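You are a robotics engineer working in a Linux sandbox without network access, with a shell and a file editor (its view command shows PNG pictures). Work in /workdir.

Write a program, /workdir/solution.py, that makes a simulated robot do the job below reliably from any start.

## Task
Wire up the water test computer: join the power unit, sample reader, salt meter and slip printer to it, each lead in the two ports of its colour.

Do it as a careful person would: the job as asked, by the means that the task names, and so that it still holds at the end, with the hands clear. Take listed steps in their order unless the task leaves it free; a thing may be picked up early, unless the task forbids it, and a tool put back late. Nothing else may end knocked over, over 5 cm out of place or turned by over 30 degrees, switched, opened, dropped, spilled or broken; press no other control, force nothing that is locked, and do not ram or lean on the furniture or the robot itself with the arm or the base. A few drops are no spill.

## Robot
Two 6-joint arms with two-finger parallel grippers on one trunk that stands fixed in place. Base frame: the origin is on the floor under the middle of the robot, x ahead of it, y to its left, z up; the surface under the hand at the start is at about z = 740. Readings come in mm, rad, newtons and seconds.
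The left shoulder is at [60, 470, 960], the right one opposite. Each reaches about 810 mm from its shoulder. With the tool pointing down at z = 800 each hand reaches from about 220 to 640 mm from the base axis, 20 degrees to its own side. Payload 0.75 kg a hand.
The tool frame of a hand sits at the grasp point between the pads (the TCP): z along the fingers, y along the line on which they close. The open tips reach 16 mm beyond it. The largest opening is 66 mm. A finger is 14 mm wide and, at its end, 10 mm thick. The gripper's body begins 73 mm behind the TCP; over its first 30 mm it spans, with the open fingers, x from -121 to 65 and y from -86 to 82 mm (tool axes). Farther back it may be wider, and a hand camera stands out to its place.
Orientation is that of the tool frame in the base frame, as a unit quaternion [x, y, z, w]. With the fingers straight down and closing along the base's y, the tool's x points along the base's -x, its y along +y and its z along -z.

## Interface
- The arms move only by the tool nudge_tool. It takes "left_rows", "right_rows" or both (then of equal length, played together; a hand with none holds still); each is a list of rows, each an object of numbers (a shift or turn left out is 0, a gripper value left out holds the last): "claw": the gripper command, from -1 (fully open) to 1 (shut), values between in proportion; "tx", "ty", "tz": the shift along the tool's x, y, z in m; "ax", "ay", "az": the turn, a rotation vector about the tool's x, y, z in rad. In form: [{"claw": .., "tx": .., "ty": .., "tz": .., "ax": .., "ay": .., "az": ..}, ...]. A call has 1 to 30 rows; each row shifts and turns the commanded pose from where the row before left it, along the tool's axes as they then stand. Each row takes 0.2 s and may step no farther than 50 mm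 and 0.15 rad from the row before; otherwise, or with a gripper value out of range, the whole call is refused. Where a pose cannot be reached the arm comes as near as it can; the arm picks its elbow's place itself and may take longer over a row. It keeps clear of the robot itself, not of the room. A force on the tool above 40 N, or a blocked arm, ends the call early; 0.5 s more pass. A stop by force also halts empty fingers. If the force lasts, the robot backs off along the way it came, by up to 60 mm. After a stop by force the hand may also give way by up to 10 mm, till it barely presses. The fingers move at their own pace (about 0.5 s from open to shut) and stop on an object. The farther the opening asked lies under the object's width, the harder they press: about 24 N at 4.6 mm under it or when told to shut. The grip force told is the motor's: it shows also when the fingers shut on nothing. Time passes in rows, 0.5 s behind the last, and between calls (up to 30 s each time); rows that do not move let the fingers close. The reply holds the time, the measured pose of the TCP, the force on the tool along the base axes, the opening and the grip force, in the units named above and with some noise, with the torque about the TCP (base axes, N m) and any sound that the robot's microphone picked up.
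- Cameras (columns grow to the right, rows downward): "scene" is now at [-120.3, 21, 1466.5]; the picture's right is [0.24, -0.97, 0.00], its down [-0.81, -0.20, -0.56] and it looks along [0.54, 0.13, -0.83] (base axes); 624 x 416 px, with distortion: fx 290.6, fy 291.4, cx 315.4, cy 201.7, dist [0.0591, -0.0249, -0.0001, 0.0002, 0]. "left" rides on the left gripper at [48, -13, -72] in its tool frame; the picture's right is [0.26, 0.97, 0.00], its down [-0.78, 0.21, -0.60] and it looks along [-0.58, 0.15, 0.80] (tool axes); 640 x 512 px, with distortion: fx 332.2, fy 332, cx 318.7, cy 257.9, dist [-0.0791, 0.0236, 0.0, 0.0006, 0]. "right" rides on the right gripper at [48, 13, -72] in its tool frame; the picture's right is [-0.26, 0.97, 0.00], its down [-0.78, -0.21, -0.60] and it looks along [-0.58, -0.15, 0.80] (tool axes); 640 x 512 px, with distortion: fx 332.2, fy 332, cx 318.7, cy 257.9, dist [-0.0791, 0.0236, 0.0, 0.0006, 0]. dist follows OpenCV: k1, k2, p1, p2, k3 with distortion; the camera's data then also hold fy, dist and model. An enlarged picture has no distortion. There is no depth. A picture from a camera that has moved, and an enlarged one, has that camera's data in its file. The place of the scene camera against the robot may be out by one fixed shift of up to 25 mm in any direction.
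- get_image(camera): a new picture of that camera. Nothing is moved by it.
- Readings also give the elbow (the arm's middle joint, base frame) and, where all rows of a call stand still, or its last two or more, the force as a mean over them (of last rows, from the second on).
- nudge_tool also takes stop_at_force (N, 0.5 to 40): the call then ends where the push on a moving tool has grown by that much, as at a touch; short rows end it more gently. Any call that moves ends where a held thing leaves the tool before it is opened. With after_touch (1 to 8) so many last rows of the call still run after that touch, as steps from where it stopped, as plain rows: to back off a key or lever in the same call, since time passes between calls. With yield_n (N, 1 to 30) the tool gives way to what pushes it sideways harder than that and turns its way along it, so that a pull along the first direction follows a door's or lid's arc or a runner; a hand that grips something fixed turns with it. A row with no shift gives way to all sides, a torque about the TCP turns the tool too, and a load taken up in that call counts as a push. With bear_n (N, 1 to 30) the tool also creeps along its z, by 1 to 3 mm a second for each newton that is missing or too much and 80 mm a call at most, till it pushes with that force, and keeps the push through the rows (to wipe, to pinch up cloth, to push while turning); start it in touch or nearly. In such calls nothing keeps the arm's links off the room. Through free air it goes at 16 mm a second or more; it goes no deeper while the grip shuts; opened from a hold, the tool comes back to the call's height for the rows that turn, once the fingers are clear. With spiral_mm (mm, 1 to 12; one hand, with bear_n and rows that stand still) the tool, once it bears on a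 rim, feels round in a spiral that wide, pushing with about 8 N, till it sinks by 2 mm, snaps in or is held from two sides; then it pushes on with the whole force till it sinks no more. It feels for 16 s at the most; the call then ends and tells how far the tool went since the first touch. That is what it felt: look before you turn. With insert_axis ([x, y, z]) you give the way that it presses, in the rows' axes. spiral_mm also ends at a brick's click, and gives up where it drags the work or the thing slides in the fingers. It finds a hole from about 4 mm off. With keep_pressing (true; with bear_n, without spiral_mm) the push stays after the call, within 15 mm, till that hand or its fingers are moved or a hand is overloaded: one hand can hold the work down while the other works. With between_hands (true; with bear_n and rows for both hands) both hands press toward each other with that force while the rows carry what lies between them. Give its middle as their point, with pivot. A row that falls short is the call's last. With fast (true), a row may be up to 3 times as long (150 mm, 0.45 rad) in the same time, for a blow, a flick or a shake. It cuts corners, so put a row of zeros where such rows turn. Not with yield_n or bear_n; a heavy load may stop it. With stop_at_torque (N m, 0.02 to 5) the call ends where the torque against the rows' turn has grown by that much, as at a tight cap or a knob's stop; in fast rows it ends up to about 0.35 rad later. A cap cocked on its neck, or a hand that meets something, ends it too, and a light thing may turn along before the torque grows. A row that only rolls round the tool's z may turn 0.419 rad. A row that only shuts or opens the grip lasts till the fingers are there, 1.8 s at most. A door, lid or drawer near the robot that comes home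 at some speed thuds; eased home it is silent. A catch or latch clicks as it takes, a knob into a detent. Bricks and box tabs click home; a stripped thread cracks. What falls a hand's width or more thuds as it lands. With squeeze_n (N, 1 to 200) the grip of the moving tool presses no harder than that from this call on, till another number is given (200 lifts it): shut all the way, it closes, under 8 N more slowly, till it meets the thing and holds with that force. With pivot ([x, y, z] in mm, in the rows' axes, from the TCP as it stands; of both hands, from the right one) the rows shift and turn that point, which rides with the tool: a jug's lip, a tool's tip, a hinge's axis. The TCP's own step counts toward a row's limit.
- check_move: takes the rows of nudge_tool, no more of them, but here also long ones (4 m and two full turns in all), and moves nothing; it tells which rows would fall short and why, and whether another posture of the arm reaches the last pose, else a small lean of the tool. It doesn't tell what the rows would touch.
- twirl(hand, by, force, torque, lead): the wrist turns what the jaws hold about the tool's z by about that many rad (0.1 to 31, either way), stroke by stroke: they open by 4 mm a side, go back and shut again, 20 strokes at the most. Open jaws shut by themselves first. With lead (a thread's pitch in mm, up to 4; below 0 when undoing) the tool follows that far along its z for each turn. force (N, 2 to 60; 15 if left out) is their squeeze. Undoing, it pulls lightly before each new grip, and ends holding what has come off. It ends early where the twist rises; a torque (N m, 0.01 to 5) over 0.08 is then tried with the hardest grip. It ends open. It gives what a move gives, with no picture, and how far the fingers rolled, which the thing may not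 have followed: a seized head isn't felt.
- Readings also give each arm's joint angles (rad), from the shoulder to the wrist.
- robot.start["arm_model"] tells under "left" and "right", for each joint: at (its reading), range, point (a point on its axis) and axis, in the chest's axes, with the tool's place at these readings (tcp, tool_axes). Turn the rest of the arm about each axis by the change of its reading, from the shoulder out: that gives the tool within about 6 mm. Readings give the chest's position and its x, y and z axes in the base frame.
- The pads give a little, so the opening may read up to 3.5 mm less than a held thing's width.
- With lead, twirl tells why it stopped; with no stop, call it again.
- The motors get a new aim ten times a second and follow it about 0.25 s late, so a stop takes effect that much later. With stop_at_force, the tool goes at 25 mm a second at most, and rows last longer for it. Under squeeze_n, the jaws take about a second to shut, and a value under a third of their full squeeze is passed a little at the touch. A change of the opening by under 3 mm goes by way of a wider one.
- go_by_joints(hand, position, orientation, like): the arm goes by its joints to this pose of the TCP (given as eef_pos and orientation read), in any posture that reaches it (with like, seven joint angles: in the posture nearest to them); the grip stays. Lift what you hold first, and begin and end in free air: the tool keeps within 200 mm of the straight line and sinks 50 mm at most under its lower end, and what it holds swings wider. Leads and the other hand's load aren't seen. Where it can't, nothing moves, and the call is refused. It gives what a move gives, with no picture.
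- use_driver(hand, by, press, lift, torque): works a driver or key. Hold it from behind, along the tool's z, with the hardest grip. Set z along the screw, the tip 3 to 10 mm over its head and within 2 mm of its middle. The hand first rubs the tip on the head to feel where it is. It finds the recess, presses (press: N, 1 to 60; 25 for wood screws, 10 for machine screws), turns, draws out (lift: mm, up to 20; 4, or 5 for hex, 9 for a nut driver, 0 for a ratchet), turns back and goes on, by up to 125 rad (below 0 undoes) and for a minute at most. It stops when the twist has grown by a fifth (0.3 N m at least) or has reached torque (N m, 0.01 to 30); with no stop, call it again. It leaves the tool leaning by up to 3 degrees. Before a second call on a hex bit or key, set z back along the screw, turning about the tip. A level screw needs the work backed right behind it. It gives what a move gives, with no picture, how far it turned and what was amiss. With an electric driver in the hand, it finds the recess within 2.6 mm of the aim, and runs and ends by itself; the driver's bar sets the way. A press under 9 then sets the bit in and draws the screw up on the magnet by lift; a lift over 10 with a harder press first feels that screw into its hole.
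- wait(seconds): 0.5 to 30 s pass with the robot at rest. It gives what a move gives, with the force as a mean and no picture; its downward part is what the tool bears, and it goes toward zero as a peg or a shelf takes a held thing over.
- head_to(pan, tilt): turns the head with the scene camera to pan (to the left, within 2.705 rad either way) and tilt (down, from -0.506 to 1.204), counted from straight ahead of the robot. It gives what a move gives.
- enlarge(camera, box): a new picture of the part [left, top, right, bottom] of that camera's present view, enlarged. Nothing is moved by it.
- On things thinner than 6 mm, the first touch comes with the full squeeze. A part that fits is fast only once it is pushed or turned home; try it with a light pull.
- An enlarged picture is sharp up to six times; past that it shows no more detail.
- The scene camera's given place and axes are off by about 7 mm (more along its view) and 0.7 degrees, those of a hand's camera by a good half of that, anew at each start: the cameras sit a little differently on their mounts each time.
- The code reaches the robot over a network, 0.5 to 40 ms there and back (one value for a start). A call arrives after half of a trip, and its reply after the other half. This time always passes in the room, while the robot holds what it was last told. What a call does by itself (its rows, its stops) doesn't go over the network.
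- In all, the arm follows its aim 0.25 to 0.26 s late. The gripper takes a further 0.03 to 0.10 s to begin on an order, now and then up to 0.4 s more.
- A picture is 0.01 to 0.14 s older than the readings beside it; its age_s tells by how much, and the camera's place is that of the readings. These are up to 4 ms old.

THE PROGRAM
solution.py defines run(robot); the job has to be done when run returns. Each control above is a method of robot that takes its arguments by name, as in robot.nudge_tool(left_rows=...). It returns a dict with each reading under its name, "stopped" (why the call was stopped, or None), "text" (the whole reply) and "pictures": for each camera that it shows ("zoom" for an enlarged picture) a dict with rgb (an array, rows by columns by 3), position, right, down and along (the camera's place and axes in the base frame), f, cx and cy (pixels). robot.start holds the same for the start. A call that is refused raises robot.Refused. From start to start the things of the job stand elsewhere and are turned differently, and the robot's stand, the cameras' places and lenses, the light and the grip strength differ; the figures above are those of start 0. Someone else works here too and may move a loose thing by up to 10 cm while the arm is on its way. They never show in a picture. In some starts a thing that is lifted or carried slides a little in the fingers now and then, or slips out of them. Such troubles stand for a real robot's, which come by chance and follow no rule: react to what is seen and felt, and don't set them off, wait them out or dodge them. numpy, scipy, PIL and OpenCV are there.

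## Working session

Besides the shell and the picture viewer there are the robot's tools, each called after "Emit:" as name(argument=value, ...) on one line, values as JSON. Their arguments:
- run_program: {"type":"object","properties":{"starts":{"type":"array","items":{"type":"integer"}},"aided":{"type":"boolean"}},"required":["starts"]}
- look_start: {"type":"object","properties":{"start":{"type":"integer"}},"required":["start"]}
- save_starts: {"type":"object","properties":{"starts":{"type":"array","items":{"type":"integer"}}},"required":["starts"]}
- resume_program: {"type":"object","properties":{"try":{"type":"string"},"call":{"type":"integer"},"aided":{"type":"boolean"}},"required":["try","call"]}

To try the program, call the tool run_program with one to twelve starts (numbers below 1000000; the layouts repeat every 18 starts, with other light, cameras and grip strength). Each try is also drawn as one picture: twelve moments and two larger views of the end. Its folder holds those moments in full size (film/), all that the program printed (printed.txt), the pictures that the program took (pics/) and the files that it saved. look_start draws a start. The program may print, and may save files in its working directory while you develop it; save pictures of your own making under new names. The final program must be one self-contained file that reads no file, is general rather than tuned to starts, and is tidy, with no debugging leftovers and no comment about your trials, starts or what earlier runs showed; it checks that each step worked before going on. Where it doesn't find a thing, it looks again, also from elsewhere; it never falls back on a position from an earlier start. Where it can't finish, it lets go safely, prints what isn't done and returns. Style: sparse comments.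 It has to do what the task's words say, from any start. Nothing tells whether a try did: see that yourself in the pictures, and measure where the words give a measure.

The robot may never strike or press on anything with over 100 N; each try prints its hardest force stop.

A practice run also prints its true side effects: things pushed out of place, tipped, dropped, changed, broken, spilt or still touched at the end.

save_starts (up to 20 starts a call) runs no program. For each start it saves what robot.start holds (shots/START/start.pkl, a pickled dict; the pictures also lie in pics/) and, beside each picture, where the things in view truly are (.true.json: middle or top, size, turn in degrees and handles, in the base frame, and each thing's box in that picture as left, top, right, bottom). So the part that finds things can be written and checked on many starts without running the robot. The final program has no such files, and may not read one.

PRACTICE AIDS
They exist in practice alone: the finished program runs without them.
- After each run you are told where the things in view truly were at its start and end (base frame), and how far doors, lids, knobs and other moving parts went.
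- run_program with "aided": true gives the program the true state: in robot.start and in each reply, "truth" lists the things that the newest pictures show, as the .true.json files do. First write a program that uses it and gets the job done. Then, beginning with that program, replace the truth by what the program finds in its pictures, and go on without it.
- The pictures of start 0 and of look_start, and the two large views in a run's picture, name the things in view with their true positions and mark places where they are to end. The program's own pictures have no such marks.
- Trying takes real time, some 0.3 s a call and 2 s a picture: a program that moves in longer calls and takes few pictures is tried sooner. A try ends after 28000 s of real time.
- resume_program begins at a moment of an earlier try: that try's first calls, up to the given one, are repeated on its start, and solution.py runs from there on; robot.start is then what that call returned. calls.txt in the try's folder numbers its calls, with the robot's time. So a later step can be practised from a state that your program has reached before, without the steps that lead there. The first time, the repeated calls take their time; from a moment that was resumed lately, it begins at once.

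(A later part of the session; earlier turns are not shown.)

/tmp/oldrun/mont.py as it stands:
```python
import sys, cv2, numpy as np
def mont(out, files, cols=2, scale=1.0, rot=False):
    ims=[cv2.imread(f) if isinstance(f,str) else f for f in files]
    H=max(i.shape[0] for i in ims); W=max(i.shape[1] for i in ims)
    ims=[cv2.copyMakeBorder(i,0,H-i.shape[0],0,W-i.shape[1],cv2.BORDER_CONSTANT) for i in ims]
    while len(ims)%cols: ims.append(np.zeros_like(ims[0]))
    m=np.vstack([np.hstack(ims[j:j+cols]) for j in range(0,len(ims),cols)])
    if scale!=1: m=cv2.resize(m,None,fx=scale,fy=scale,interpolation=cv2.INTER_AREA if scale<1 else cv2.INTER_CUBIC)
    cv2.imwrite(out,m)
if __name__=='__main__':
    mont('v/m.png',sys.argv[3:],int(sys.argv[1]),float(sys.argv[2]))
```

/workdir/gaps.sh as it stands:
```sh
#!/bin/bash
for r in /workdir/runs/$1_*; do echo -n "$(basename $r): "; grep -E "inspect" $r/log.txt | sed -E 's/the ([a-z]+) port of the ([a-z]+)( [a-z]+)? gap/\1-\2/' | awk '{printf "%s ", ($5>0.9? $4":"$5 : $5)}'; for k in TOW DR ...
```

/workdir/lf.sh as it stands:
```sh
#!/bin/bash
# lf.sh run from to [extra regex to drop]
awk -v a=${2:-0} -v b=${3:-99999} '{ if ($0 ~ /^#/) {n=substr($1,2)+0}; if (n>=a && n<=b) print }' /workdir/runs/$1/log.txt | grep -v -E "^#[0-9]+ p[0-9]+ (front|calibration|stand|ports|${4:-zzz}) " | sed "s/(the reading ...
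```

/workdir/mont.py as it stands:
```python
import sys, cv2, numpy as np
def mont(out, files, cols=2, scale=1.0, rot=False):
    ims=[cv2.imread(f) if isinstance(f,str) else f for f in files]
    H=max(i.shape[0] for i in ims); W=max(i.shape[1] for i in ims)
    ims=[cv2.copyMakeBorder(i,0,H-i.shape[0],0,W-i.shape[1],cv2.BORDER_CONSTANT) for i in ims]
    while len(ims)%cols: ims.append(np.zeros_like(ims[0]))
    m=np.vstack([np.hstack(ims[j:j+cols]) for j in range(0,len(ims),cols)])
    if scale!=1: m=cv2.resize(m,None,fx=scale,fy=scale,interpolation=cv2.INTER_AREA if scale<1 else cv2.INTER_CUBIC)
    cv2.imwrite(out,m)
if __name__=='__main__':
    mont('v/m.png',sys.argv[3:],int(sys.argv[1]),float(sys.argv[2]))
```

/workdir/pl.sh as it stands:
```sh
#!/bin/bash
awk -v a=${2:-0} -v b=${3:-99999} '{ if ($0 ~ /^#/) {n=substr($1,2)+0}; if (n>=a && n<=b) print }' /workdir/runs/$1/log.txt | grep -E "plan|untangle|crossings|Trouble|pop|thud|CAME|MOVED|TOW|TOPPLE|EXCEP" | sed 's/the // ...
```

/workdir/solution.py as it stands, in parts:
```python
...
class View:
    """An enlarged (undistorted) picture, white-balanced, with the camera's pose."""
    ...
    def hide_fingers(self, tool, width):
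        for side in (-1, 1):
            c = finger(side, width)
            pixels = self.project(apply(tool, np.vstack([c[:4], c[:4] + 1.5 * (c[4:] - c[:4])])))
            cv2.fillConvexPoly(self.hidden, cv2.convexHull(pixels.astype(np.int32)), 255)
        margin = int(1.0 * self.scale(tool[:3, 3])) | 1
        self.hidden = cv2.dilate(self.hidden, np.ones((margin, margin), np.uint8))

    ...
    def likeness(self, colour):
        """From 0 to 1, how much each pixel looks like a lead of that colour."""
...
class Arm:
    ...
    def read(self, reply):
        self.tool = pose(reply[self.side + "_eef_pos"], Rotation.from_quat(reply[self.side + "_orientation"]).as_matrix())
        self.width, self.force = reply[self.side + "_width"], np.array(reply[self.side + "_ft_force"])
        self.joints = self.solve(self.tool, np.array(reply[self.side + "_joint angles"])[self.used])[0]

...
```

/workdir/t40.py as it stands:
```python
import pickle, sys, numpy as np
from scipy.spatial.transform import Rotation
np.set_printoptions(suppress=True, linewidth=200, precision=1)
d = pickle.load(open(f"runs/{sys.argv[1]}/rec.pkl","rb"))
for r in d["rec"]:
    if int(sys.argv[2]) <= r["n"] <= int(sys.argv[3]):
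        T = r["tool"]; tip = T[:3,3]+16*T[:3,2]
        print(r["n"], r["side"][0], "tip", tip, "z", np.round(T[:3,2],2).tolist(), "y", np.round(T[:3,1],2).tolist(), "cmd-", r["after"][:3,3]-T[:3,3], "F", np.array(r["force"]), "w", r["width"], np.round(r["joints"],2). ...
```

Emit:
run_program(starts=[253,259,254,260,265,261,256,264])

```text
start 253: the program ran to its end; ended at 597 s after 470 calls; force stops 0; side effects: none; picture: runs/049_start253/film.png
truly, at the start (base frame, mm): blue lead middle [264.0, 435.0, 743.0]; blue plug middle [396.0, 491.0, 747.0], turned -100.0 degrees; blue plug middle [370.0, 339.0, 747.0], turned -100.0 degrees; black lead middle [285.0, 62.0, 744.0]; black plug middle [391.0, 155.0, 747.0], turned -82.0 degrees; black plug middle [418.0, 4.0, 747.0], turned -82.0 degrees; yellow lead middle [256.0, 14.0, 743.0]; yellow plug middle [397.0, 51.0, 747.0], turned -107.0 degrees; yellow plug middle [349.0, -96.0, 747.0], turned -108.0 degrees; red lead middle [287.0, -207.0, 743.0]; red plug middle [415.0, -139.0, 747.0], turned -94.0 degrees; red plug middle [403.0, -293.0, 747.0], turned -94.0 degrees; test computer middle [546.0, 98.0, 877.0], turned -92.0 degrees; salt meter middle [550.0, -128.0, 780.0], turned -94.0 degrees; sample reader middle [549.0, 330.0, 791.0], turned -91.0 degrees; power unit middle [536.0, 469.0, 783.0], turned -93.0 degrees
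truly, at the end (base frame, mm): blue lead middle [352.0, 205.0, 757.0]; blue plug middle [458.0, 331.0, 780.0], turned -91.0 degrees; blue plug middle [455.0, 69.0, 780.0], turned -92.0 degrees; black lead middle [351.0, 333.0, 759.0]; black plug middle [446.0, 473.0, 781.0], turned -92.0 degrees; black plug middle [459.0, 193.0, 780.0], turned -92.0 degrees; yellow lead middle [345.0, -127.0, 758.0]; yellow plug middle [455.0, 6.0, 780.0], turned -90.0 degrees; yellow plug middle [445.0, -271.0, 780.0], turned -95.0 degrees; red lead middle [353.0, 3.0, 758.0]; red plug middle [459.0, 131.0, 780.0], turned -91.0 degrees; red plug middle [465.0, -124.0, 780.0], turned -93.0 degrees; power unit middle [536.0, 469.0, 783.0], turned -93.0 degrees; sample reader middle [549.0, 330.0, 791.0], turned -91.0 degrees; slip printer middle [533.0, -280.0, 805.0], turned -96.0 degrees; reagent tablet box middle [300.0, 790.0, 748.0], turned 7.0 degrees
All four leads are plugged in.

start 259: the program ran to its end; ended at 1047 s after 785 calls; force stops 1, the hardest at 45 N; side effects: none; picture: runs/049_start259/film.png
truly, at the start (base frame, mm): blue lead middle [254.0, 195.0, 743.0]; blue plug middle [367.0, 282.0, 747.0], turned -85.0 degrees; blue plug middle [380.0, 129.0, 747.0], turned -85.0 degrees; black lead middle [173.0, 86.0, 744.0]; black plug middle [294.0, 154.0, 748.0], turned -96.0 degrees; black plug middle [291.0, -2.0, 747.0], turned -97.0 degrees; yellow lead middle [220.0, 39.0, 743.0]; yellow plug middle [364.0, 28.0, 747.0], turned -126.0 degrees; yellow plug middle [272.0, -95.0, 747.0], turned -127.0 degrees; red lead middle [118.0, -272.0, 739.0]; red plug middle [249.0, -212.0, 747.0], turned -97.0 degrees; red plug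 middle [230.0, -364.0, 747.0], turned -97.0 degrees; sample reader middle [492.0, 248.0, 791.0], turned -87.0 degrees; test computer middle [505.0, 0.0, 877.0], turned -90.0 degrees; salt meter middle [490.0, -231.0, 780.0], turned -95.0 degrees; slip printer middle [496.0, -382.0, 805.0], turned -93.0 degrees
truly, at the end (base frame, mm): blue lead middle [305.0, 103.0, 756.0]; blue plug middle [401.0, 242.0, 780.0], turned -86.0 degrees; blue plug middle [415.0, -31.0, 780.0], turned -90.0 degrees; black lead middle [262.0, 141.0, 754.0]; black plug middle [331.0, 233.0, 747.0], turned -105.0 degrees; black plug middle [415.0, 93.0, 780.0], turned -89.0 degrees; yellow lead middle [309.0, -233.0, 759.0]; yellow plug middle [417.0, -93.0, 780.0], turned -89.0 degrees; yellow plug middle [408.0, -377.0, 780.0], turned -93.0 degrees; red lead middle [301.0, -97.0, 757.0]; red plug middle [417.0, 31.0, 780.0], turned -89.0 degrees; red plug middle [403.0, -223.0, 780.0], turned -95.0 degrees; slip printer middle [497.0, -381.0, 805.0], turned -93.0 degrees; power unit middle [492.0, 383.0, 783.0], turned -74.0 degrees; reagent tablet box middle [250.0, 690.0, 748.0], turned 7.0 degrees; sample reader middle [492.0, 247.0, 791.0], turned -87.0 degrees
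Trouble: the left arm was stopped: stopped in row 4 (left hand): the force on the tool passed its limit at 45 N (the readings are from after the stop); the commanded pose is now the measured one.
Trouble: the plug did not snap into the blue port of the computer.
Not done: no plug is surely home in the black port of the power unit.

start 254: the program ran to its end; ended at 736 s after 573 calls; force stops 0; side effects: none; picture: runs/049_start254/film.png
truly, at the start (base frame, mm): blue lead middle [210.0, 312.0, 743.0]; blue plug middle [324.0, 399.0, 747.0], turned -85.0 degrees; blue plug middle [336.0, 245.0, 747.0], turned -85.0 degrees; black lead middle [239.0, 22.0, 744.0]; black plug middle [367.0, 87.0, 747.0], turned -96.0 degrees; black plug middle [351.0, -66.0, 747.0], turned -95.0 degrees; yellow lead middle [255.0, -72.0, 743.0]; yellow plug middle [388.0, -16.0, 747.0], turned -99.0 degrees; yellow plug middle [363.0, -168.0, 747.0], turned -99.0 degrees; red lead middle [249.0, -307.0, 743.0]; red plug middle [370.0, -227.0, 747.0], turned -89.0 degrees; red plug middle [373.0, -381.0, 747.0], turned -89.0 degrees; salt meter middle [528.0, -221.0, 780.0], turned -93.0 degrees; test computer middle [552.0, 9.0, 877.0], turned -90.0 degrees; sample reader middle [543.0, 245.0, 791.0], turned -87.0 degrees; slip printer middle [536.0, -376.0, 805.0], turned -96.0 degrees
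truly, at the end (base frame, mm): blue lead middle [352.0, 107.0, 757.0]; blue plug middle [453.0, 240.0, 780.0], turned -87.0 degrees; blue plug middle [461.0, -23.0, 780.0], turned -90.0 degrees; black lead middle [355.0, 243.0, 759.0]; black plug middle [445.0, 402.0, 781.0], turned -81.0 degrees; black plug middle [461.0, 101.0, 780.0], turned -90.0 degrees; yellow lead middle [352.0, -220.0, 759.0]; yellow plug middle [463.0, -85.0, 780.0], turned -88.0 degrees; yellow plug middle [448.0, -366.0, 781.0], turned -96.0 degrees; red lead middle [355.0, -88.0, 758.0]; red plug middle [464.0, 39.0, 780.0], turned -90.0 degrees; red plug middle [465.0, -216.0, 780.0], turned -94.0 degrees; reagent tablet box middle [300.0, 690.0, 748.0], turned 7.0 degrees; power unit middle [534.0, 417.0, 783.0], turned -81.0 degrees; slip printer middle [537.0, -376.0, 805.0], turned -96.0 degrees; sample reader middle [543.0, 245.0, 791.0], turned -87.0 degrees
truly, parts that move: white mailer right inner wall turns from 90 (shut) to 0 (open) degrees: 0 at the start, 0 to 0 on the way, 0 at the end
All four leads are plugged in.

start 260: the program ran to its end; ended at 1217 s after 867 calls; force stops 5, the hardest at 40 N; side effects: none; picture: runs/049_start260/film.png
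truly, at the start (base frame, mm): blue lead middle [206.0, 247.0, 743.0]; blue plug middle [334.0, 309.0, 747.0], turned -97.0 degrees; blue plug middle [316.0, 156.0, 747.0], turned -97.0 degrees; black lead middle [285.0, 191.0, 743.0]; black plug middle [428.0, 194.0, 747.0], turned -121.0 degrees; black plug middle [348.0, 62.0, 747.0], turned -121.0 degrees; yellow lead middle [244.0, -139.0, 743.0]; yellow plug middle [341.0, -31.0, 747.0], turned -74.0 degrees; yellow plug middle [382.0, -180.0, 747.0], turned -74.0 degrees; red lead middle [171.0, -227.0, 741.0]; red plug middle [289.0, -142.0, 748.0], turned -87.0 degrees; red plug middle [297.0, -296.0, 747.0], turned -87.0 degrees; salt meter middle [529.0, -227.0, 780.0], turned -88.0 degrees; test computer middle [548.0, -1.0, 877.0], turned -88.0 degrees; sample reader middle [555.0, 238.0, 791.0], turned -90.0 degrees; slip printer middle [549.0, -381.0, 805.0], turned -84.0 degrees
truly, at the end (base frame, mm): blue lead middle [389.0, 121.0, 765.0]; blue plug middle [465.0, 238.0, 780.0], turned -90.0 degrees; blue plug middle [392.0, -65.0, 751.0], turned -159.0 degrees; black lead middle [423.0, 250.0, 782.0]; black plug middle [457.0, 381.0, 780.0], turned -68.0 degrees; black plug middle [455.0, 88.0, 780.0], turned -88.0 degrees; yellow lead middle [362.0, -249.0, 757.0]; yellow plug middle [464.0, -98.0, 780.0], turned -86.0 degrees; yellow plug middle [461.0, -389.0, 780.0], turned -84.0 degrees; red lead middle [344.0, -103.0, 760.0]; red plug middle [460.0, 26.0, 780.0], turned -87.0 degrees; red plug middle [444.0, -230.0, 780.0], turned -88.0 degrees; reagent tablet box middle [300.0, 690.0, 748.0], turned 7.0 degrees; power unit middle [541.0, 414.0, 783.0], turned -68.0 degrees; slip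 printer middle [549.0, -380.0, 805.0], turned -84.0 degrees; salt meter middle [532.0, -227.0, 780.0], turned -88.0 degrees
truly, parts that move: white mailer right inner wall turns from 90 (shut) to 0 (open) degrees: 0 at the start, 0 to 0 on the way, 0 at the end
t lay.
Trouble: the fingers did not close cleanly on the blue plug.
Trouble: the fingers did not close cleanly on the blue plug.
Trouble: the blue plug lies otherwise than it seemed.
Trouble: the right arm was stopped: stopped in row 14 (right hand): the force on the tool passed its limit at 40 N (the readings are from after the stop); the commanded pose is now the measured one.
Trouble: the blue plug lies otherwise than it seemed.
Trouble: the right arm was stopped: stopped in row 9 (right hand): the force on the tool passed its limit at 40 N (the readings are from after the stop); the commanded pose is now the measured one.
Trouble: the right arm was stopped: stopped in row 12 (right hand): the force on the tool passed its limit at 40 N (the readings are from after the stop); the commanded pose is now the measured one.
Not done: no plug is surely home in the blue port of the computer.

start 265: the program ran to its end; ended at 666 s after 520 calls; force stops 1, the hardest at 40 N; side effects: none; picture: runs/049_start265/film.png
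truly, at the start (base frame, mm): blue lead middle [249.0, 338.0, 743.0]; blue plug middle [368.0, 417.0, 747.0], turned -89.0 degrees; blue plug middle [370.0, 263.0, 747.0], turned -89.0 degrees; black lead middle [253.0, 119.0, 744.0]; black plug middle [402.0, 142.0, 747.0], turned -113.0 degrees; black plug middle [326.0, 7.0, 747.0], turned -112.0 degrees; yellow lead middle [237.0, 53.0, 743.0]; yellow plug middle [379.0, 81.0, 747.0], turned -110.0 degrees; yellow plug middle [324.0, -63.0, 747.0], turned -111.0 degrees; red lead middle [280.0, -157.0, 743.0]; red plug middle [420.0, -119.0, 747.0], turned -107.0 degrees; red plug middle [375.0, -266.0, 747.0], turned -107.0 degrees; sample reader middle [541.0, 236.0, 791.0], turned -91.0 degrees; test computer middle [551.0, 6.0, 877.0], turned -89.0 degrees; salt meter middle [547.0, -206.0, 780.0], turned -90.0 degrees; power unit middle [551.0, 399.0, 783.0], turned -93.0 degrees
truly, at the end (base frame, mm): blue lead middle [352.0, 105.0, 757.0]; blue plug middle [450.0, 237.0, 780.0], turned -91.0 degrees; blue plug middle [461.0, -26.0, 780.0], turned -89.0 degrees; black lead middle [365.0, 251.0, 761.0]; black plug middle [461.0, 403.0, 781.0], turned -92.0 degrees; black plug middle [460.0, 98.0, 780.0], turned -90.0 degrees; yellow lead middle [363.0, -232.0, 758.0]; yellow plug middle [464.0, -88.0, 780.0], turned -88.0 degrees; yellow plug middle [467.0, -376.0, 780.0], turned -90.0 degrees; red lead middle [350.0, -87.0, 757.0]; red plug middle [463.0, 36.0, 780.0], turned -89.0 degrees; red plug middle [459.0, -206.0, 780.0], turned -90.0 degrees; reagent tablet box middle [300.0, 690.0, 748.0], turned 7.0 degrees; power unit middle [551.0, 399.0, 783.0], turned -93.0 degrees; slip printer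 middle [555.0, -376.0, 805.0], turned -90.0 degrees; sample reader middle [541.0, 236.0, 791.0], turned -91.0 degrees
truly, parts that move: white mailer right inner wall turns from 90 (shut) to 0 (open) degrees: 0 at the start, 0 to 0 on the way, 0 at the end
All four leads are plugged in.

start 261: the program ran to its end; ended at 580 s after 455 calls; force stops 0; side effects: none; picture: runs/049_start261/film.png
truly, at the start (base frame, mm): blue lead middle [328.0, 405.0, 743.0]; blue plug middle [430.0, 505.0, 747.0], turned -78.0 degrees; blue plug middle [461.0, 354.0, 747.0], turned -78.0 degrees; black lead middle [356.0, 121.0, 744.0]; black plug middle [422.0, 249.0, 747.0], turned -60.0 degrees; black plug middle [498.0, 116.0, 747.0], turned -61.0 degrees; yellow lead middle [373.0, 4.0, 744.0]; yellow plug middle [502.0, 67.0, 748.0], turned -97.0 degrees; yellow plug middle [486.0, -86.0, 747.0], turned -96.0 degrees; red lead middle [334.0, -246.0, 743.0]; red plug middle [444.0, -152.0, 747.0], turned -82.0 degrees; red plug middle [466.0, -305.0, 747.0], turned -82.0 degrees; salt meter middle [626.0, -123.0, 780.0], turned -89.0 degrees; test computer middle [637.0, 102.0, 877.0], turned -84.0 degrees; sample reader middle [635.0, 341.0, 791.0], turned -87.0 degrees; slip printer middle [634.0, -275.0, 805.0], turned -88.0 degrees
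truly, at the end (base frame, mm): blue lead middle [445.0, 196.0, 757.0]; blue plug middle [545.0, 336.0, 780.0], turned -87.0 degrees; blue plug middle [550.0, 63.0, 780.0], turned -86.0 degrees; black lead middle [457.0, 339.0, 760.0]; black plug middle [565.0, 490.0, 780.0], turned -89.0 degrees; black plug middle [538.0, 186.0, 780.0], turned -85.0 degrees; yellow lead middle [447.0, -140.0, 760.0]; yellow plug middle [559.0, 0.0, 780.0], turned -84.0 degrees; yellow plug middle [545.0, -279.0, 780.0], turned -88.0 degrees; red lead middle [433.0, -6.0, 757.0]; red plug middle [547.0, 124.0, 780.0], turned -84.0 degrees; red plug middle [538.0, -125.0, 780.0], turned -89.0 degrees; reagent tablet box middle [400.0, 790.0, 748.0], turned 7.0 degrees; power unit middle [656.0, 491.0, 783.0], turned -90.0 degrees; sample reader middle [635.0, 341.0, 791.0], turned -87.0 degrees; slip printer middle [634.0, -275.0, 805.0], turned -88.0 degrees
truly, parts that move: white mailer right inner wall turns from 90 (shut) to 0 (open) degrees: 0 at the start, 0 to 0 on the way, 0 at the end
All four leads are plugged in.

start 256: the program ran to its end; ended at 587 s after 465 calls; force stops 1, the hardest at 40 N; side effects: none; picture: runs/049_start256/film.png
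truly, at the start (base frame, mm): blue lead middle [357.0, 438.0, 743.0]; blue plug middle [489.0, 494.0, 747.0], turned -100.0 degrees; blue plug middle [463.0, 342.0, 747.0], turned -100.0 degrees; black lead middle [314.0, 170.0, 743.0]; black plug middle [450.0, 213.0, 747.0], turned -105.0 degrees; black plug middle [410.0, 64.0, 747.0], turned -105.0 degrees; yellow lead middle [319.0, -53.0, 743.0]; yellow plug middle [454.0, -3.0, 747.0], turned -102.0 degrees; yellow plug middle [422.0, -154.0, 747.0], turned -102.0 degrees; red lead middle [321.0, -313.0, 743.0]; red plug middle [444.0, -237.0, 747.0], turned -90.0 degrees; red plug middle [444.0, -391.0, 747.0], turned -90.0 degrees; salt meter middle [590.0, -178.0, 780.0], turned -85.0 degrees; test computer middle [589.0, 52.0, 877.0], turned -86.0 degrees; sample reader middle [605.0, 288.0, 791.0], turned -90.0 degrees; slip printer middle [589.0, -349.0, 805.0], turned -100.0 degrees
truly, at the end (base frame, mm): blue lead middle [405.0, 153.0, 757.0]; blue plug middle [514.0, 288.0, 780.0], turned -89.0 degrees; blue plug middle [501.0, 15.0, 780.0], turned -87.0 degrees; black lead middle [408.0, 289.0, 758.0]; black plug middle [515.0, 438.0, 781.0], turned -89.0 degrees; black plug middle [492.0, 139.0, 780.0], turned -87.0 degrees; yellow lead middle [400.0, -185.0, 758.0]; yellow plug middle [507.0, -47.0, 780.0], turned -86.0 degrees; yellow plug middle [502.0, -334.0, 780.0], turned -100.0 degrees; red lead middle [394.0, -63.0, 758.0]; red plug middle [499.0, 76.0, 780.0], turned -86.0 degrees; red plug middle [503.0, -185.0, 780.0], turned -85.0 degrees; reagent tablet box middle [350.0, 740.0, 748.0], turned 7.0 degrees; power unit middle [605.0, 439.0, 783.0], turned -89.0 degrees;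 slip printer middle [589.0, -349.0, 805.0], turned -100.0 degrees; sample reader middle [605.0, 288.0, 791.0], turned -90.0 degrees
All four leads are plugged in.

start 264: the program ran to its end; ended at 523 s after 407 calls; force stops 0; side effects: none; picture: runs/049_start264/film.png
truly, at the start (base frame, mm): blue lead middle [219.0, 164.0, 741.0]; blue plug middle [339.0, 241.0, 747.0], turned -90.0 degrees; blue plug middle [338.0, 87.0, 747.0], turned -90.0 degrees; black lead middle [296.0, 118.0, 743.0]; black plug middle [440.0, 115.0, 747.0], turned -124.0 degrees; black plug middle [351.0, -12.0, 747.0], turned -122.0 degrees; yellow lead middle [290.0, -139.0, 744.0]; yellow plug middle [427.0, -95.0, 747.0], turned -104.0 degrees; yellow plug middle [389.0, -244.0, 747.0], turned -104.0 degrees; red lead middle [308.0, -279.0, 743.0]; red plug middle [415.0, -180.0, 747.0], turned -80.0 degrees; red plug middle [441.0, -331.0, 747.0], turned -80.0 degrees; sample reader middle [600.0, 195.0, 791.0], turned -90.0 degrees; test computer middle [599.0, -49.0, 877.0], turned -88.0 degrees; salt meter middle [591.0, -265.0, 780.0], turned -91.0 degrees; power unit middle [591.0, 356.0, 783.0], turned -80.0 degrees
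truly, at the end (base frame, mm): blue lead middle [409.0, 56.0, 757.0]; blue plug middle [510.0, 195.0, 780.0], turned -90.0 degrees; blue plug middle [510.0, -83.0, 781.0], turned -89.0 degrees; black lead middle [407.0, 183.0, 757.0]; black plug middle [502.0, 341.0, 780.0], turned -80.0 degrees; black plug middle [506.0, 41.0, 780.0], turned -88.0 degrees; yellow lead middle [411.0, -288.0, 759.0]; yellow plug middle [515.0, -146.0, 780.0], turned -86.0 degrees; yellow plug middle [517.0, -426.0, 780.0], turned -90.0 degrees; red lead middle [400.0, -145.0, 757.0]; red plug middle [510.0, -21.0, 780.0], turned -88.0 degrees; red plug middle [511.0, -266.0, 780.0], turned -91.0 degrees; reagent tablet box middle [350.0, 640.0, 748.0], turned 7.0 degrees; slip printer middle [605.0, -426.0, 805.0], turned -90.0 degrees; white mailer right inner wall middle [369.0, 757.0, 741.0], turned to 0.0 degrees (shut 90.0, open 0.0); power unit middle [591.0, 356.0, 783.0], turned -80.0 degrees
truly, parts that move: white mailer right inner wall turns from 90 (shut) to 0 (open) degrees: 0 at the start, 0 to 0 on the way, 0 at the end; white mailer right wall top turns from 90 (shut) to 0 (open) degrees: 0 at the start, 0 to 0 on the way, 0 at the end
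All four leads are plugged in.
```

```bash
cd /workdir; ./gaps.sh 049
```

```text
049_start253: yellow-computer:1.00 yellow-computer:1.20 0.60 0.50 0.30 0.40 0.60 0.10 0.60 0.70 | DRAW 5 
049_start254: 0.50 black-computer:1.30 black-computer:1.30 0.50 0.30 0.10 blue-computer:1.40 blue-computer:1.40 0.40 0.60 red-salt:1.40 red-salt:1.40 red-salt:1.00 0.60 | DRAW 3 | BACK OUT 2 
049_start256: blue-computer:1.40 blue-computer:1.60 0.35 0.50 0.80 0.60 0.20 0.40 0.50 0.50 | TOW 1 | DRAW 7 
049_start259: 0.40 0.50 0.51 0.80 0.63 0.40 0.60 | TOW 2 | DRAW 4 | BACK OUT 3 |  wide  1 | CAME OUT 4 | MOVED 1 | pop 3 
049_start260: black-computer:1.70 black-computer:2.10 0.50 0.30 0.20 0.40 0.60 0.40 0.30 | TOW 1 | DRAW 4 | TOPPLE 30 
049_start261: 0.40 0.30 0.40 0.20 0.40 0.51 0.40 0.10 | TOW 1 | DRAW 5 
049_start264: 0.50 0.60 0.20 0.40 0.70 0.70 red-salt:1.60 red-salt:1.50 0.90 0.40 | DRAW 2 
049_start265: 0.50 0.80 0.50 0.30 blue-computer:1.30 blue-computer:1.30 0.40 0.50 0.50 yellow-slip:1.00 yellow-slip:1.00 0.60 | DRAW 7 
```

```bash
cd /workdir; ./pl.sh 049_start259 | cut -c1-110; python3 sq.py 049_start259 150 800
```

```text
#33 p3 plan red computer <251 -218 y-6> right t-15 [0.0 1.0 0.0] c16.04 spot <232 -150 y0> wish
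#58 p7 plan red salt meter <237 -370 y-6> right t0 [0.0 1.0 0.0] c13.98 spot <340 -204 y0> 
#80 p10 plan red salt meter <334 -196 y23> right t20 [0.0 1.0 0.0] c0.02 
#118 p19 plan blue computer <378 115 y6> left t26 [0.0 1.0 0.0] c23.80 spot <352 84 y0> wish
#136 p21 plan blue computer <358 81 y-3> left t20 [0.0 1.0 0.0] c26.25 spot <352 102 y0> wish
#137 p21 plan blue sample reader <365 265 y6> left t26 [0.0 1.0 0.0] c0.07 
#174 p30 crossings ()
#178 p31 crossings ()
#178 p31 untangle () 66.41
#179 p31 plan blue computer <358 82 y-6> left t20 [0.0 1.0 0.0] c26.17 spot <352 102 y0> wish
#180 p31 plan black computer <292 -12 y-6> left t20 [0.0 1.0 0.0] c0.02 
#214 p39 plan blue computer <358 82 y-6> left t20 [0.0 1.0 0.0] c26.93 spot <340 102 y0> wish
#215 p39 plan black power unit <301 142 y-12> left t14 [0.0 1.0 0.0] c0.34 
#250 p47 plan yellow computer <363 17 y-36> left t14 [0.0 1.0 0.0] c6.96 spot <352 -24 y-18> 
#267 p49 plan yellow computer <353 -18 y-42> right t14 [0.0 1.0 0.0] c0.65 
#304 p57 plan yellow slip printer <272 -107 y-12> right t0 [0.0 1.0 0.0] c7.70 spot <304 -114 y0> 
#321 p59 plan yellow slip printer <301 -111 y6> right t20 [0.0 1.0 0.0] c0.57 
#357 p67 plan blue computer <358 82 y-6> left t38 [0.0 1.0 0.0] c3.16 
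#365 p69 !! ['heard: pop, pop']
#396 p77 CAME OUT black computer
#396 p77 CAME OUT black power unit
#396 p77 PORT MOVED black power unit <414 343 780 y0>
#401 p78 plan black computer <409 -13 y29> left t26 [0.0 1.0 0.0] c8.02 
Trouble: left arm was stopped: STOP 45 N 
#413 p80 plan black computer <408 -11 y26> left t32 [0.0 1.0 0.0] c5.27 
#420 p83 !! ['heard: pop']
#423 p83 TOW
#459 p91 CAME OUT blue computer
#474 p96 plan blue computer <393 -81 y-36> right t26 [0.0 1.0 0.0] c0.07 
#482 p98 !! ['heard: pop']
Trouble: plug did not snap into blue computer.
#543 p113 CAME OUT yellow computer
#554 p117 plan yellow computer <401 -93 y33> right t26 [0.0 1.0 0.0] c5.19 
#561 p119 TOW
#608 p131 plan blue computer <326 -47 y-27> right t20 [0.0 1.0 0.0] c0.05 
#659 p144 plan red computer <230 -136 y3> right t0 [0.0 1.0 0.0] c14.04 spot <304 -60 y-18> 
#687 p150 plan red computer <307 -53 y-6> left t20 [0.0 1.0 0.0] c0.30 
```

View /workdir/v/m.png

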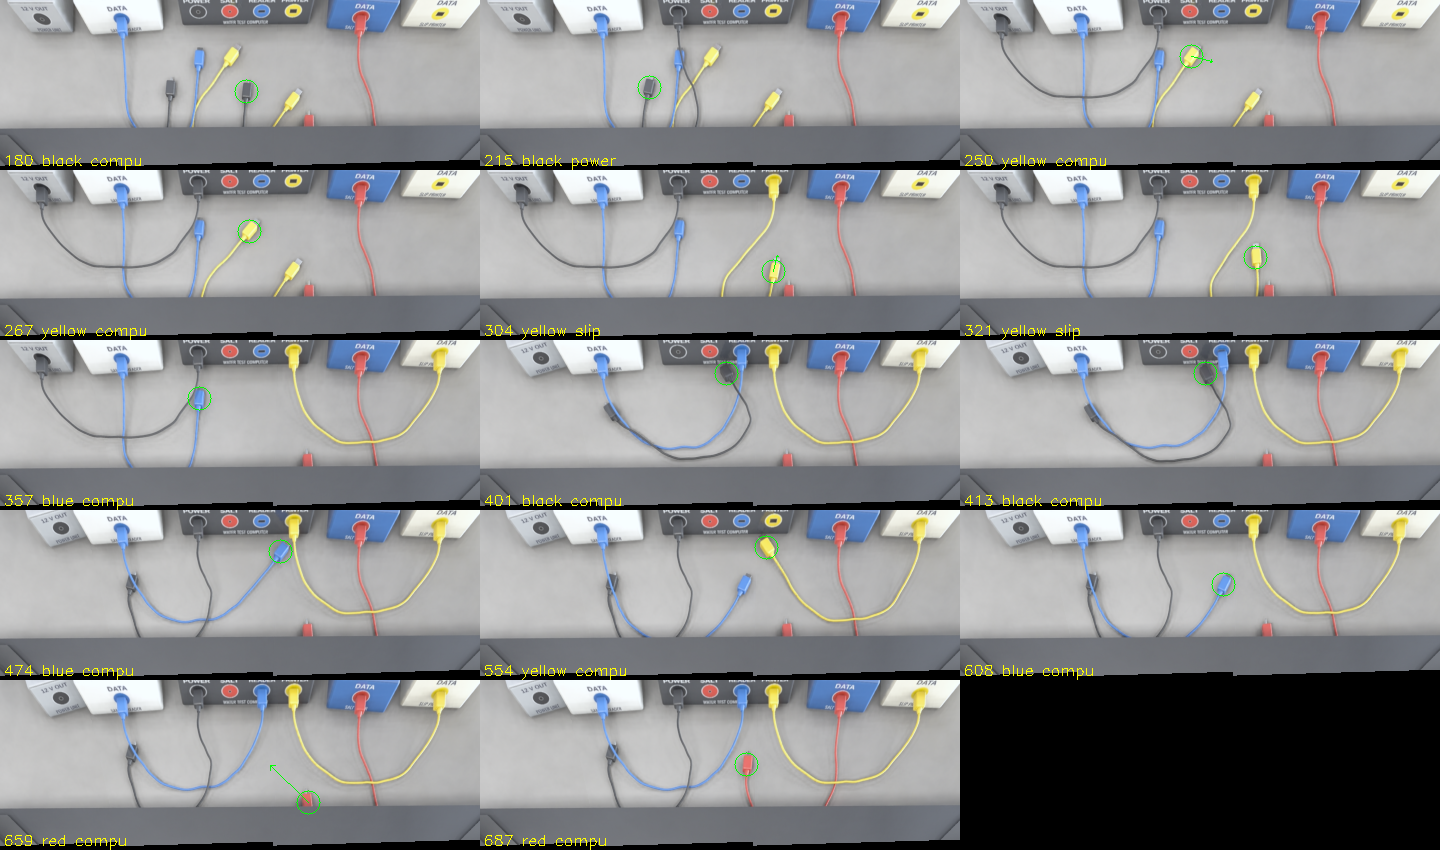

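```bash
cd /workdir; W=170 ./lf.sh 049_start259 355 366; W=200 ./lf.sh 049_start259 715 745 | head -14; ./pl.sh 049_start260 | grep -v TOPPLE | cut -c1-110 | head -40; python3 sq.py 049_start260 100 700
```

```text
#356 p67 loose blue ((0.97, <358 82 747 y-6>))
#356 p67 loose red ((0.75, <230 -136 747 y3>))
#357 p67 plan blue port of computer <358 82 747 y-6> left tilt 38.00 [0.0 1.0 0.0] cost 3.16 spot None 
#359 p68 plug blue 0.99 0.97 [0.4 -5.2 4.5 2.5 -0.6 -2.4]
#361 p69 plug2 [0.0 0.0 0.0 1.7 -1.8 0.0] 0.98 clutter (31, 31, 25, 23, 37, 50, 112, 187, 270, 313, 316, 323, 329, 329)
#363 p69 miss [0.7 0.1 1.0]
#364 p69 grip -7.00 0 16.80
#365 p69 !! ['heard: pop, pop']
#366 p70 held [-0.6 -0.1 1.1 -0.3 -1.2 -0.0] 0.79 42
#731 p162 loose black ((0.42, <329 216 747 y-12>))
#738 p163 verify black <329 216 747 y-12> ()
#29 p2 plan red salt meter <300 -291 y3> right t14 [0.0 1.0 0.0] c0.71 
#68 p10 plan blue computer <322 162 y-6> left t14 [0.0 1.0 0.0] c9.98 spot <280 156 y0> wish
#85 p12 plan blue sample reader <340 316 y-6> left t14 [0.0 1.0 0.0] c1.64 
#123 p21 crossings ()
#127 p22 crossings ()
#127 p22 untangle () -83.55
#128 p22 plan yellow computer <345 -26 y15> right t20 [0.0 1.0 0.0] c0.02 
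#167 p30 plan red computer <328 -103 y21> right t0 [0.0 1.0 0.0] c12.08 spot <280 -150 y0> wish
#174 p32 TOW
#195 p34 plan yellow slip printer <384 -176 y-3> right t20 [0.0 1.0 0.0] c0.30 
#231 p42 plan black computer <353 67 y-33> left t20 [0.0 1.0 0.0] c0.02 
#264 p50 plan blue computer <338 101 y-39> left t14 [0.0 1.0 0.0] c10.37 spot <412 48 y0> wish
#282 p52 plan black power unit <364 27 y-48> left t20 [0.0 1.0 0.0] c0.30 
Trouble: left arm was stopped: STOP 40 N 
#296 p54 plan black power unit <367 19 y-93> left t14 [0.0 1.0 0.0] c0.67 
Trouble: no arm could grip blue plug where it lay.
#352 p65 plan blue computer <425 63 y-96> left t0 [0.0 1.0 0.0] c20.51 spot <340 -6 y-18> 
#369 p67 plan blue computer <352 -19 y-90> left t20 [0.0 1.0 0.0] c14.67 spot <376 -42 y-18> 
Trouble: fingers did not close cleanly on blue plug.
#458 p81 plan blue computer <344 -18 y-99> left t26 [0.0 1.0 0.0] c23.02 spot <412 -6 y0> 
Trouble: fingers did not close cleanly on blue plug.
#544 p95 plan red computer <379 -204 y-30> right t44 [0.0 1.0 0.0] c6.33 
#583 p104 plan blue computer <411 -37 y-90> right t0 [0.0 1.0 0.0] c38.73 spot <412 -60 y-18> 
#600 p106 plan blue computer <417 -68 y-51> right t32 [0.0 1.0 0.0] c2.05 
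Trouble: blue plug lies otherwise than it seemed.
#634 p112 plan blue computer <407 -70 y-65> right t26 [0.0 1.0 0.0] c4.52 
Trouble: right arm was stopped: STOP 40 N 
#664 p117 plan blue computer <407 -70 y-65> right t20 [0.0 1.0 0.0] c3.51 
Trouble: blue plug lies otherwise than it seemed.
#720 p127 plan blue computer <397 -73 y-81> right t0 [0.0 1.0 0.0] c41.84 spot <352 -78 y-36> 
Trouble: right arm was stopped: STOP 40 N 
#739 p129 plan blue computer <397 -73 y-81> right t0 [0.0 1.0 0.0] c51.18 spot <316 30 y-36> 
Trouble: right arm was stopped: STOP 40 N 
```

View /workdir/v/m.png

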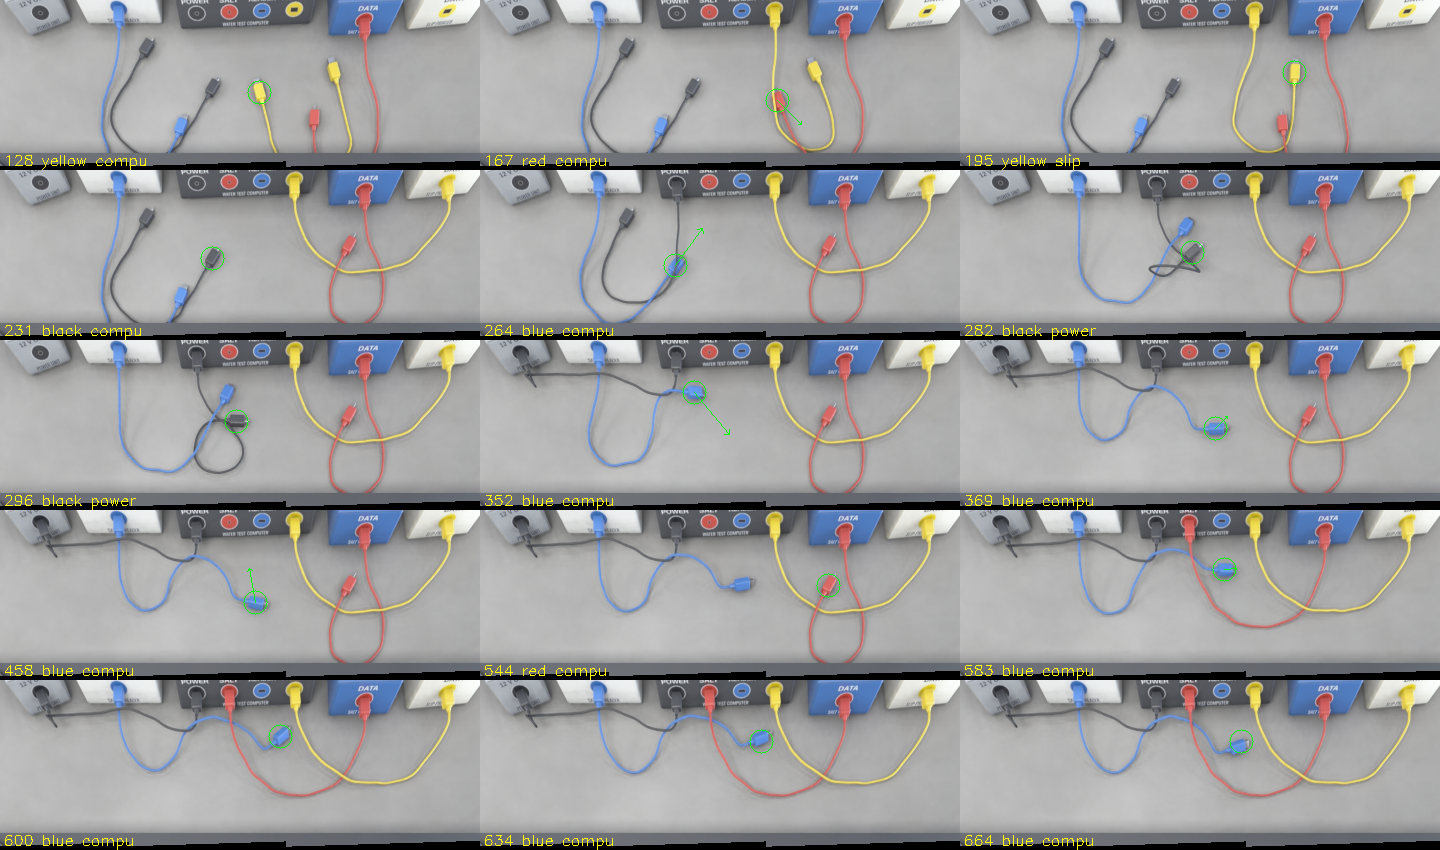

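```bash
cd /workdir; W=170 ./lf.sh 049_start260 262 296 | grep -v loose; python3 mont.py 4 0.6 runs/049_start259/dbg/0{68,69,70}.jpg runs/049_start260/dbg/0{51,52,53}.jpg runs/049_start259/dbg/16{1,3}.jpg; python3 t40.py 049_start260 265 276 | cut -c1-170
```

```text
#264 p50 plan blue port of computer <338 101 747 y-39> left tilt 14.00 [0.0 1.0 0.0] cost 10.37 spot <412 48 747 y0> wish
#266 p51 plug blue 0.78 0.77 [-2.2 4.4 -0.4 1.2 0.8 -5.5]
#268 p52 plug2 [0.0 0.0 0.0 1.2 2.5 -0.0] 0.74 clutter (52, 45, 41, 36, 35, 35, 29, 23, 24, 37, 49, 54, 47, 37)
#270 p52 miss [0.2 -1.2 0.7]
#271 p52 grip 7.00 0 17.10
#271 p52 DRAW BACK
#282 p52 plan black port of power unit <364 27 747 y-48> left tilt 20.00 [0.0 1.0 0.0] cost 0.30 spot None 
#284 p53 plug black 0.74 0.59 [8.2 1.3 -11.8 5.8 -1.2 -12.0]
#286 p54 plug2 [0.0 0.0 0.0 -0.7 -1.3 -0.0] 0.54 clutter (88, 65, 33, 2, 2, 1, 0, 0, 0, 0, 1, 1, 1, 1)
#288 p54 miss [2.4 -2.7 11.5]
#289 p54 !! ['STOP 40 N 
Trouble: left arm was stopped: STOP 40 N 
#296 p54 plan black port of power unit <367 19 747 y-93> left tilt 14.00 [0.0 1.0 0.0] cost 0.67 spot None 
265 l tip [340.5  95.3 802.7] z [0.2, -0.14, -0.97] y [0.62, 0.78, 0.02] cmd- [-5.6 -7.6 -1.2] F [-6.  10.6  3.8] w 62.1 [0.97, 0.46, 1.8, -0.14, 0.66, 0.39]
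267 l tip [337.5  94.  771.8] z [0.17, -0.17, -0.97] y [0.7, 0.71, -0.0] cmd- [-3.2  4.3 -5.5] F [ 0.7 -3.   4.4] w 27.1 [0.95, 0.52, 1.83, -0.08, 0.55, 0.24]
269 l tip [338.7  89.9 751.2] z [0.18, -0.16, -0.97] y [0.7, 0.71, 0.01] cmd- [-1.6  0.5 -4.3] F [-0.3  0.2  4.9] w 27.1 [0.96, 0.58, 1.8, -0.1, 0.52, 0.26]
270 l tip [339.9  87.5 748.1] z [0.17, -0.17, -0.97] y [0.7, 0.71, -0.0] cmd- [ 2.3 -0.6 -1.8] F [-7.1  8.8  5.5] w 27.1 [0.96, 0.59, 1.79, -0.09, 0.52, 0.25]
271 l tip [340.1  87.2 748.2] z [0.17, -0.17, -0.97] y [0.7, 0.71, -0.0] cmd- [ 2.2 -1.2 -1.3] F [-8.7 10.2  5.5] w 17.1 [0.96, 0.59, 1.79, -0.08, 0.51, 0.25]
272 l tip [308.8 120.  748. ] z [0.17, -0.16, -0.97] y [0.7, 0.71, 0.0] cmd- [-0.3 -3.3 11.6] F [  9.4 -10.8  -7.2] w 17.1 [0.98, 0.5, 1.98, -0.12, 0.43, 0.31]
273 l tip [420.7  37.1 757.5] z [0.24, 0.0, -0.97] y [0.0, 1.0, 0.0] cmd- [-3.7  3.1 -4.9] F [ 1.3 -2.4  4.7] w 17.1 [0.95, 0.87, 1.19, -0.25, 0.95, 1.08]
274 l tip [418.4  35.9 748.8] z [0.25, -0.0, -0.97] y [0.0, 1.0, -0.0] cmd- [-4.   2.1 -7.6] F [ 3.6 -3.6  7. ] w 17.1 [0.96, 0.88, 1.21, -0.25, 0.92, 1.1]
275 l tip [418.4  36.1 748.7] z [0.25, -0.0, -0.97] y [0.0, 1.0, -0.0] cmd- [ 0.  -0.1  0.1] F [ 2.5 -3.2  3.4] w 17.1 [0.96, 0.88, 1.21, -0.26, 0.92, 1.1]
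276 l tip [418.3  35.6 748.5] z [0.25, -0.01, -0.97] y [0.0, 1.0, -0.01] cmd- [0.1 0.3 0.3] F [ 3.8 -5.6  1.4] w 29.9 [0.96, 0.88, 1.21, -0.26, 0.92, 1.1]
```

View /workdir/v/m.png

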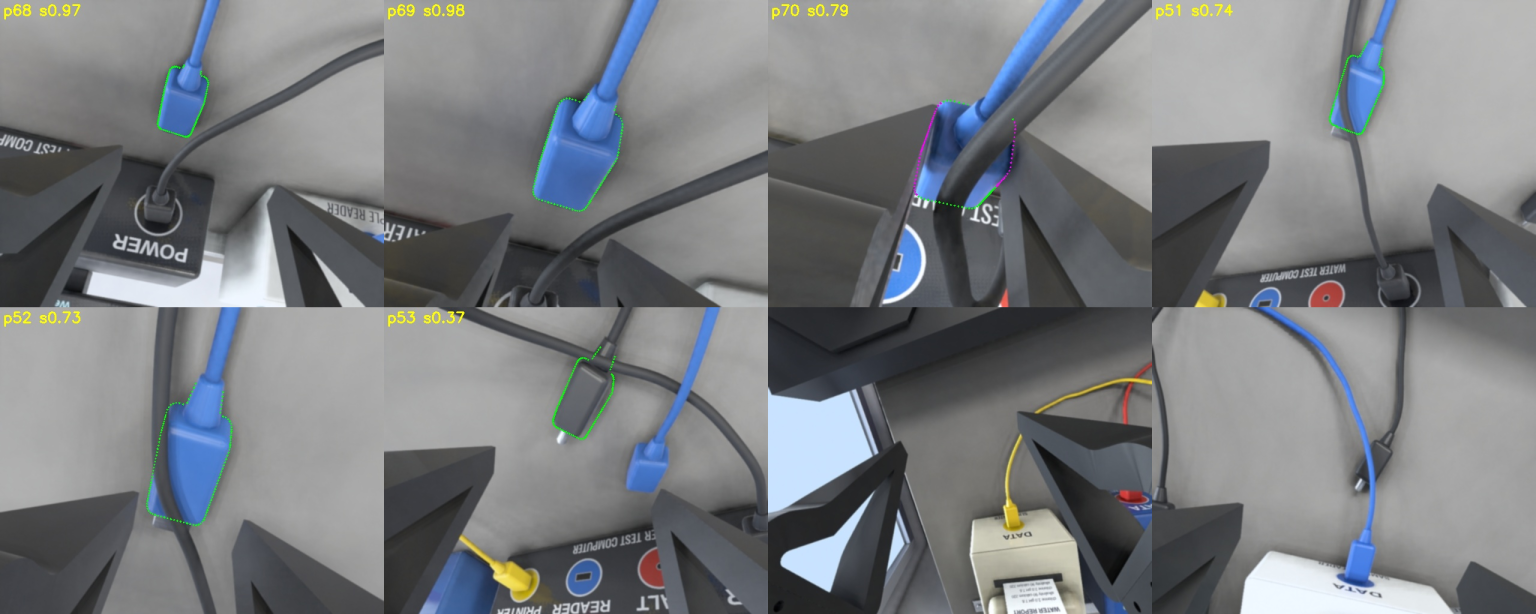

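```bash
cd /workdir; cat > t45.py <<'EOF'
import pickle,numpy as np,sys
src=open('solution.py').read().split('import os, pickle, time')[0]
exec(src); note=lambda *a:None
def load(run,p):
    d=pickle.load(open(f'runs/{run}/dbg/{p:03d}.pkl','rb'))
    v=View(d['pic'],d['camera']); v.hide_fingers(d['tool'],d['width']); return v,d
if __name__=="__main__":
    rows=[]
    for run,p in (('049_start260',51),('049_start260',52),('049_start259',68),('049_start259',69),('049_start259',163)):
        v,d=load(run,p)
        a=np.clip(v.rgb[...,::-1],0,255).astype(np.uint8); b=cv2.cvtColor((v.likeness('black')*255).astype(np.uint8),cv2.COLOR_GRAY2BGR)
        rows.append(cv2.resize(np.vstack([a,b]),(320,512)))
    cv2.imwrite('v/m.png',np.hstack(rows))
EOF
python3 t45.py; for r in runs/0{33,34,39,40,42,49}_*; do awk '/plug2/{c=$0} / grip /{split(c,a,"clutter"); gsub(/[(),]/,"",a[2]); n=split(a[2],v," "); i=int(($4+23)/4+1.5); g=v[i]; print g, $4, $6}' $r/log.txt; done | awk '$3>15.6&&$3<18&&$2>=-7{b=($1<10?0:$1<15?10:$1<20?15:$1<30?20:$1<50?30:50); h[b]++} END{for(k in h)print k,h[k]}' | sort -n
```

```text
0 596
10 33
15 11
20 13
30 7
50 1
```

View /workdir/v/m.png

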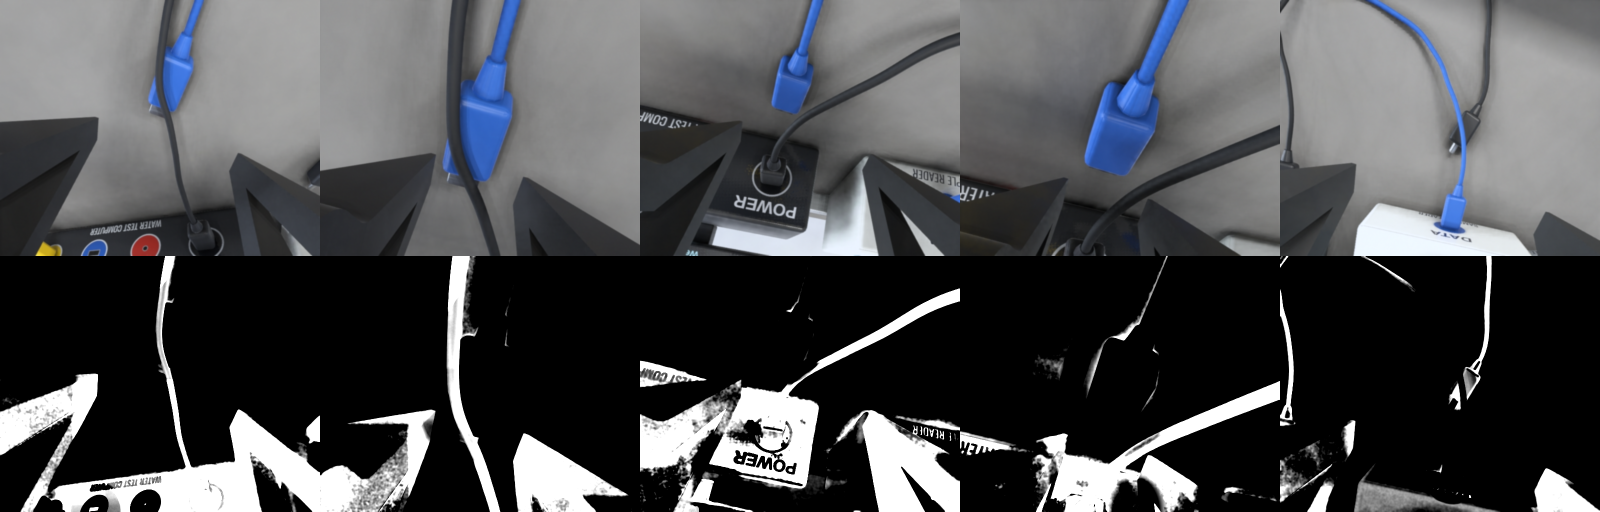

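```bash
cd /workdir; for r in runs/0{33,34,39,40,42,49}_*; do awk -v r=$r '/plug2/{c=$0; p=substr($2,2)} /Trouble| plan /{if(s){print s; s=""}} /pop/{if(s) s=s" POP"} /TOW/{if(s){print s" TOW"; s=""}} / grip /{if(s)print s; s=""; split(c,a,"clutter"); gsub(/[(),]/,"",a[2]); n=split(a[2],v," "); i=int(($4+23)/4+1.5); g=v[i]; if(g>=16&&$6>15.6&&$6<18&&$4>=-7) s=sprintf("%s/dbg/%03d.jpg %d x%d",r,p,g,$4)}' $r/log.txt; done | sort -k2 -n > v/list.txt; cat v/list.txt | sed 's/runs.//; s/.dbg.//; s/_start/:/' | tr '\n' ';'; python3 mont.py 8 0.31 $(cut -d' ' -f1 v/list.txt | head -32)
```

```text
033:171014.jpg 17 x-5;034:165043.jpg 17 x-5;034:165066.jpg 17 x1;034:175039.jpg 17 x-7;042:241015.jpg 19 x9;042:241089.jpg 19 x-5;034:175075.jpg 20 x-5;039:173080.jpg 20 x1;034:175067.jpg 21 x1;039:178024.jpg 21 x-3;039:179017.jpg 21 x5;049:253050.jpg 21 x-7;049:260106.jpg 23 x9;049:260052.jpg 24 x7;039:173080.jpg 26 x-3;042:241037.jpg 26 x-1;034:170054.jpg 29 x5 POP;042:183043.jpg 29 x-5;042:199075.jpg 30 x-1;042:241017.jpg 34 x-3 TOW;049:259069.jpg 37 x-7 POP;034:170194.jpg 43 x-3;040:185063.jpg 46 x9 TOW;049:265031.jpg 76 x-5;
```

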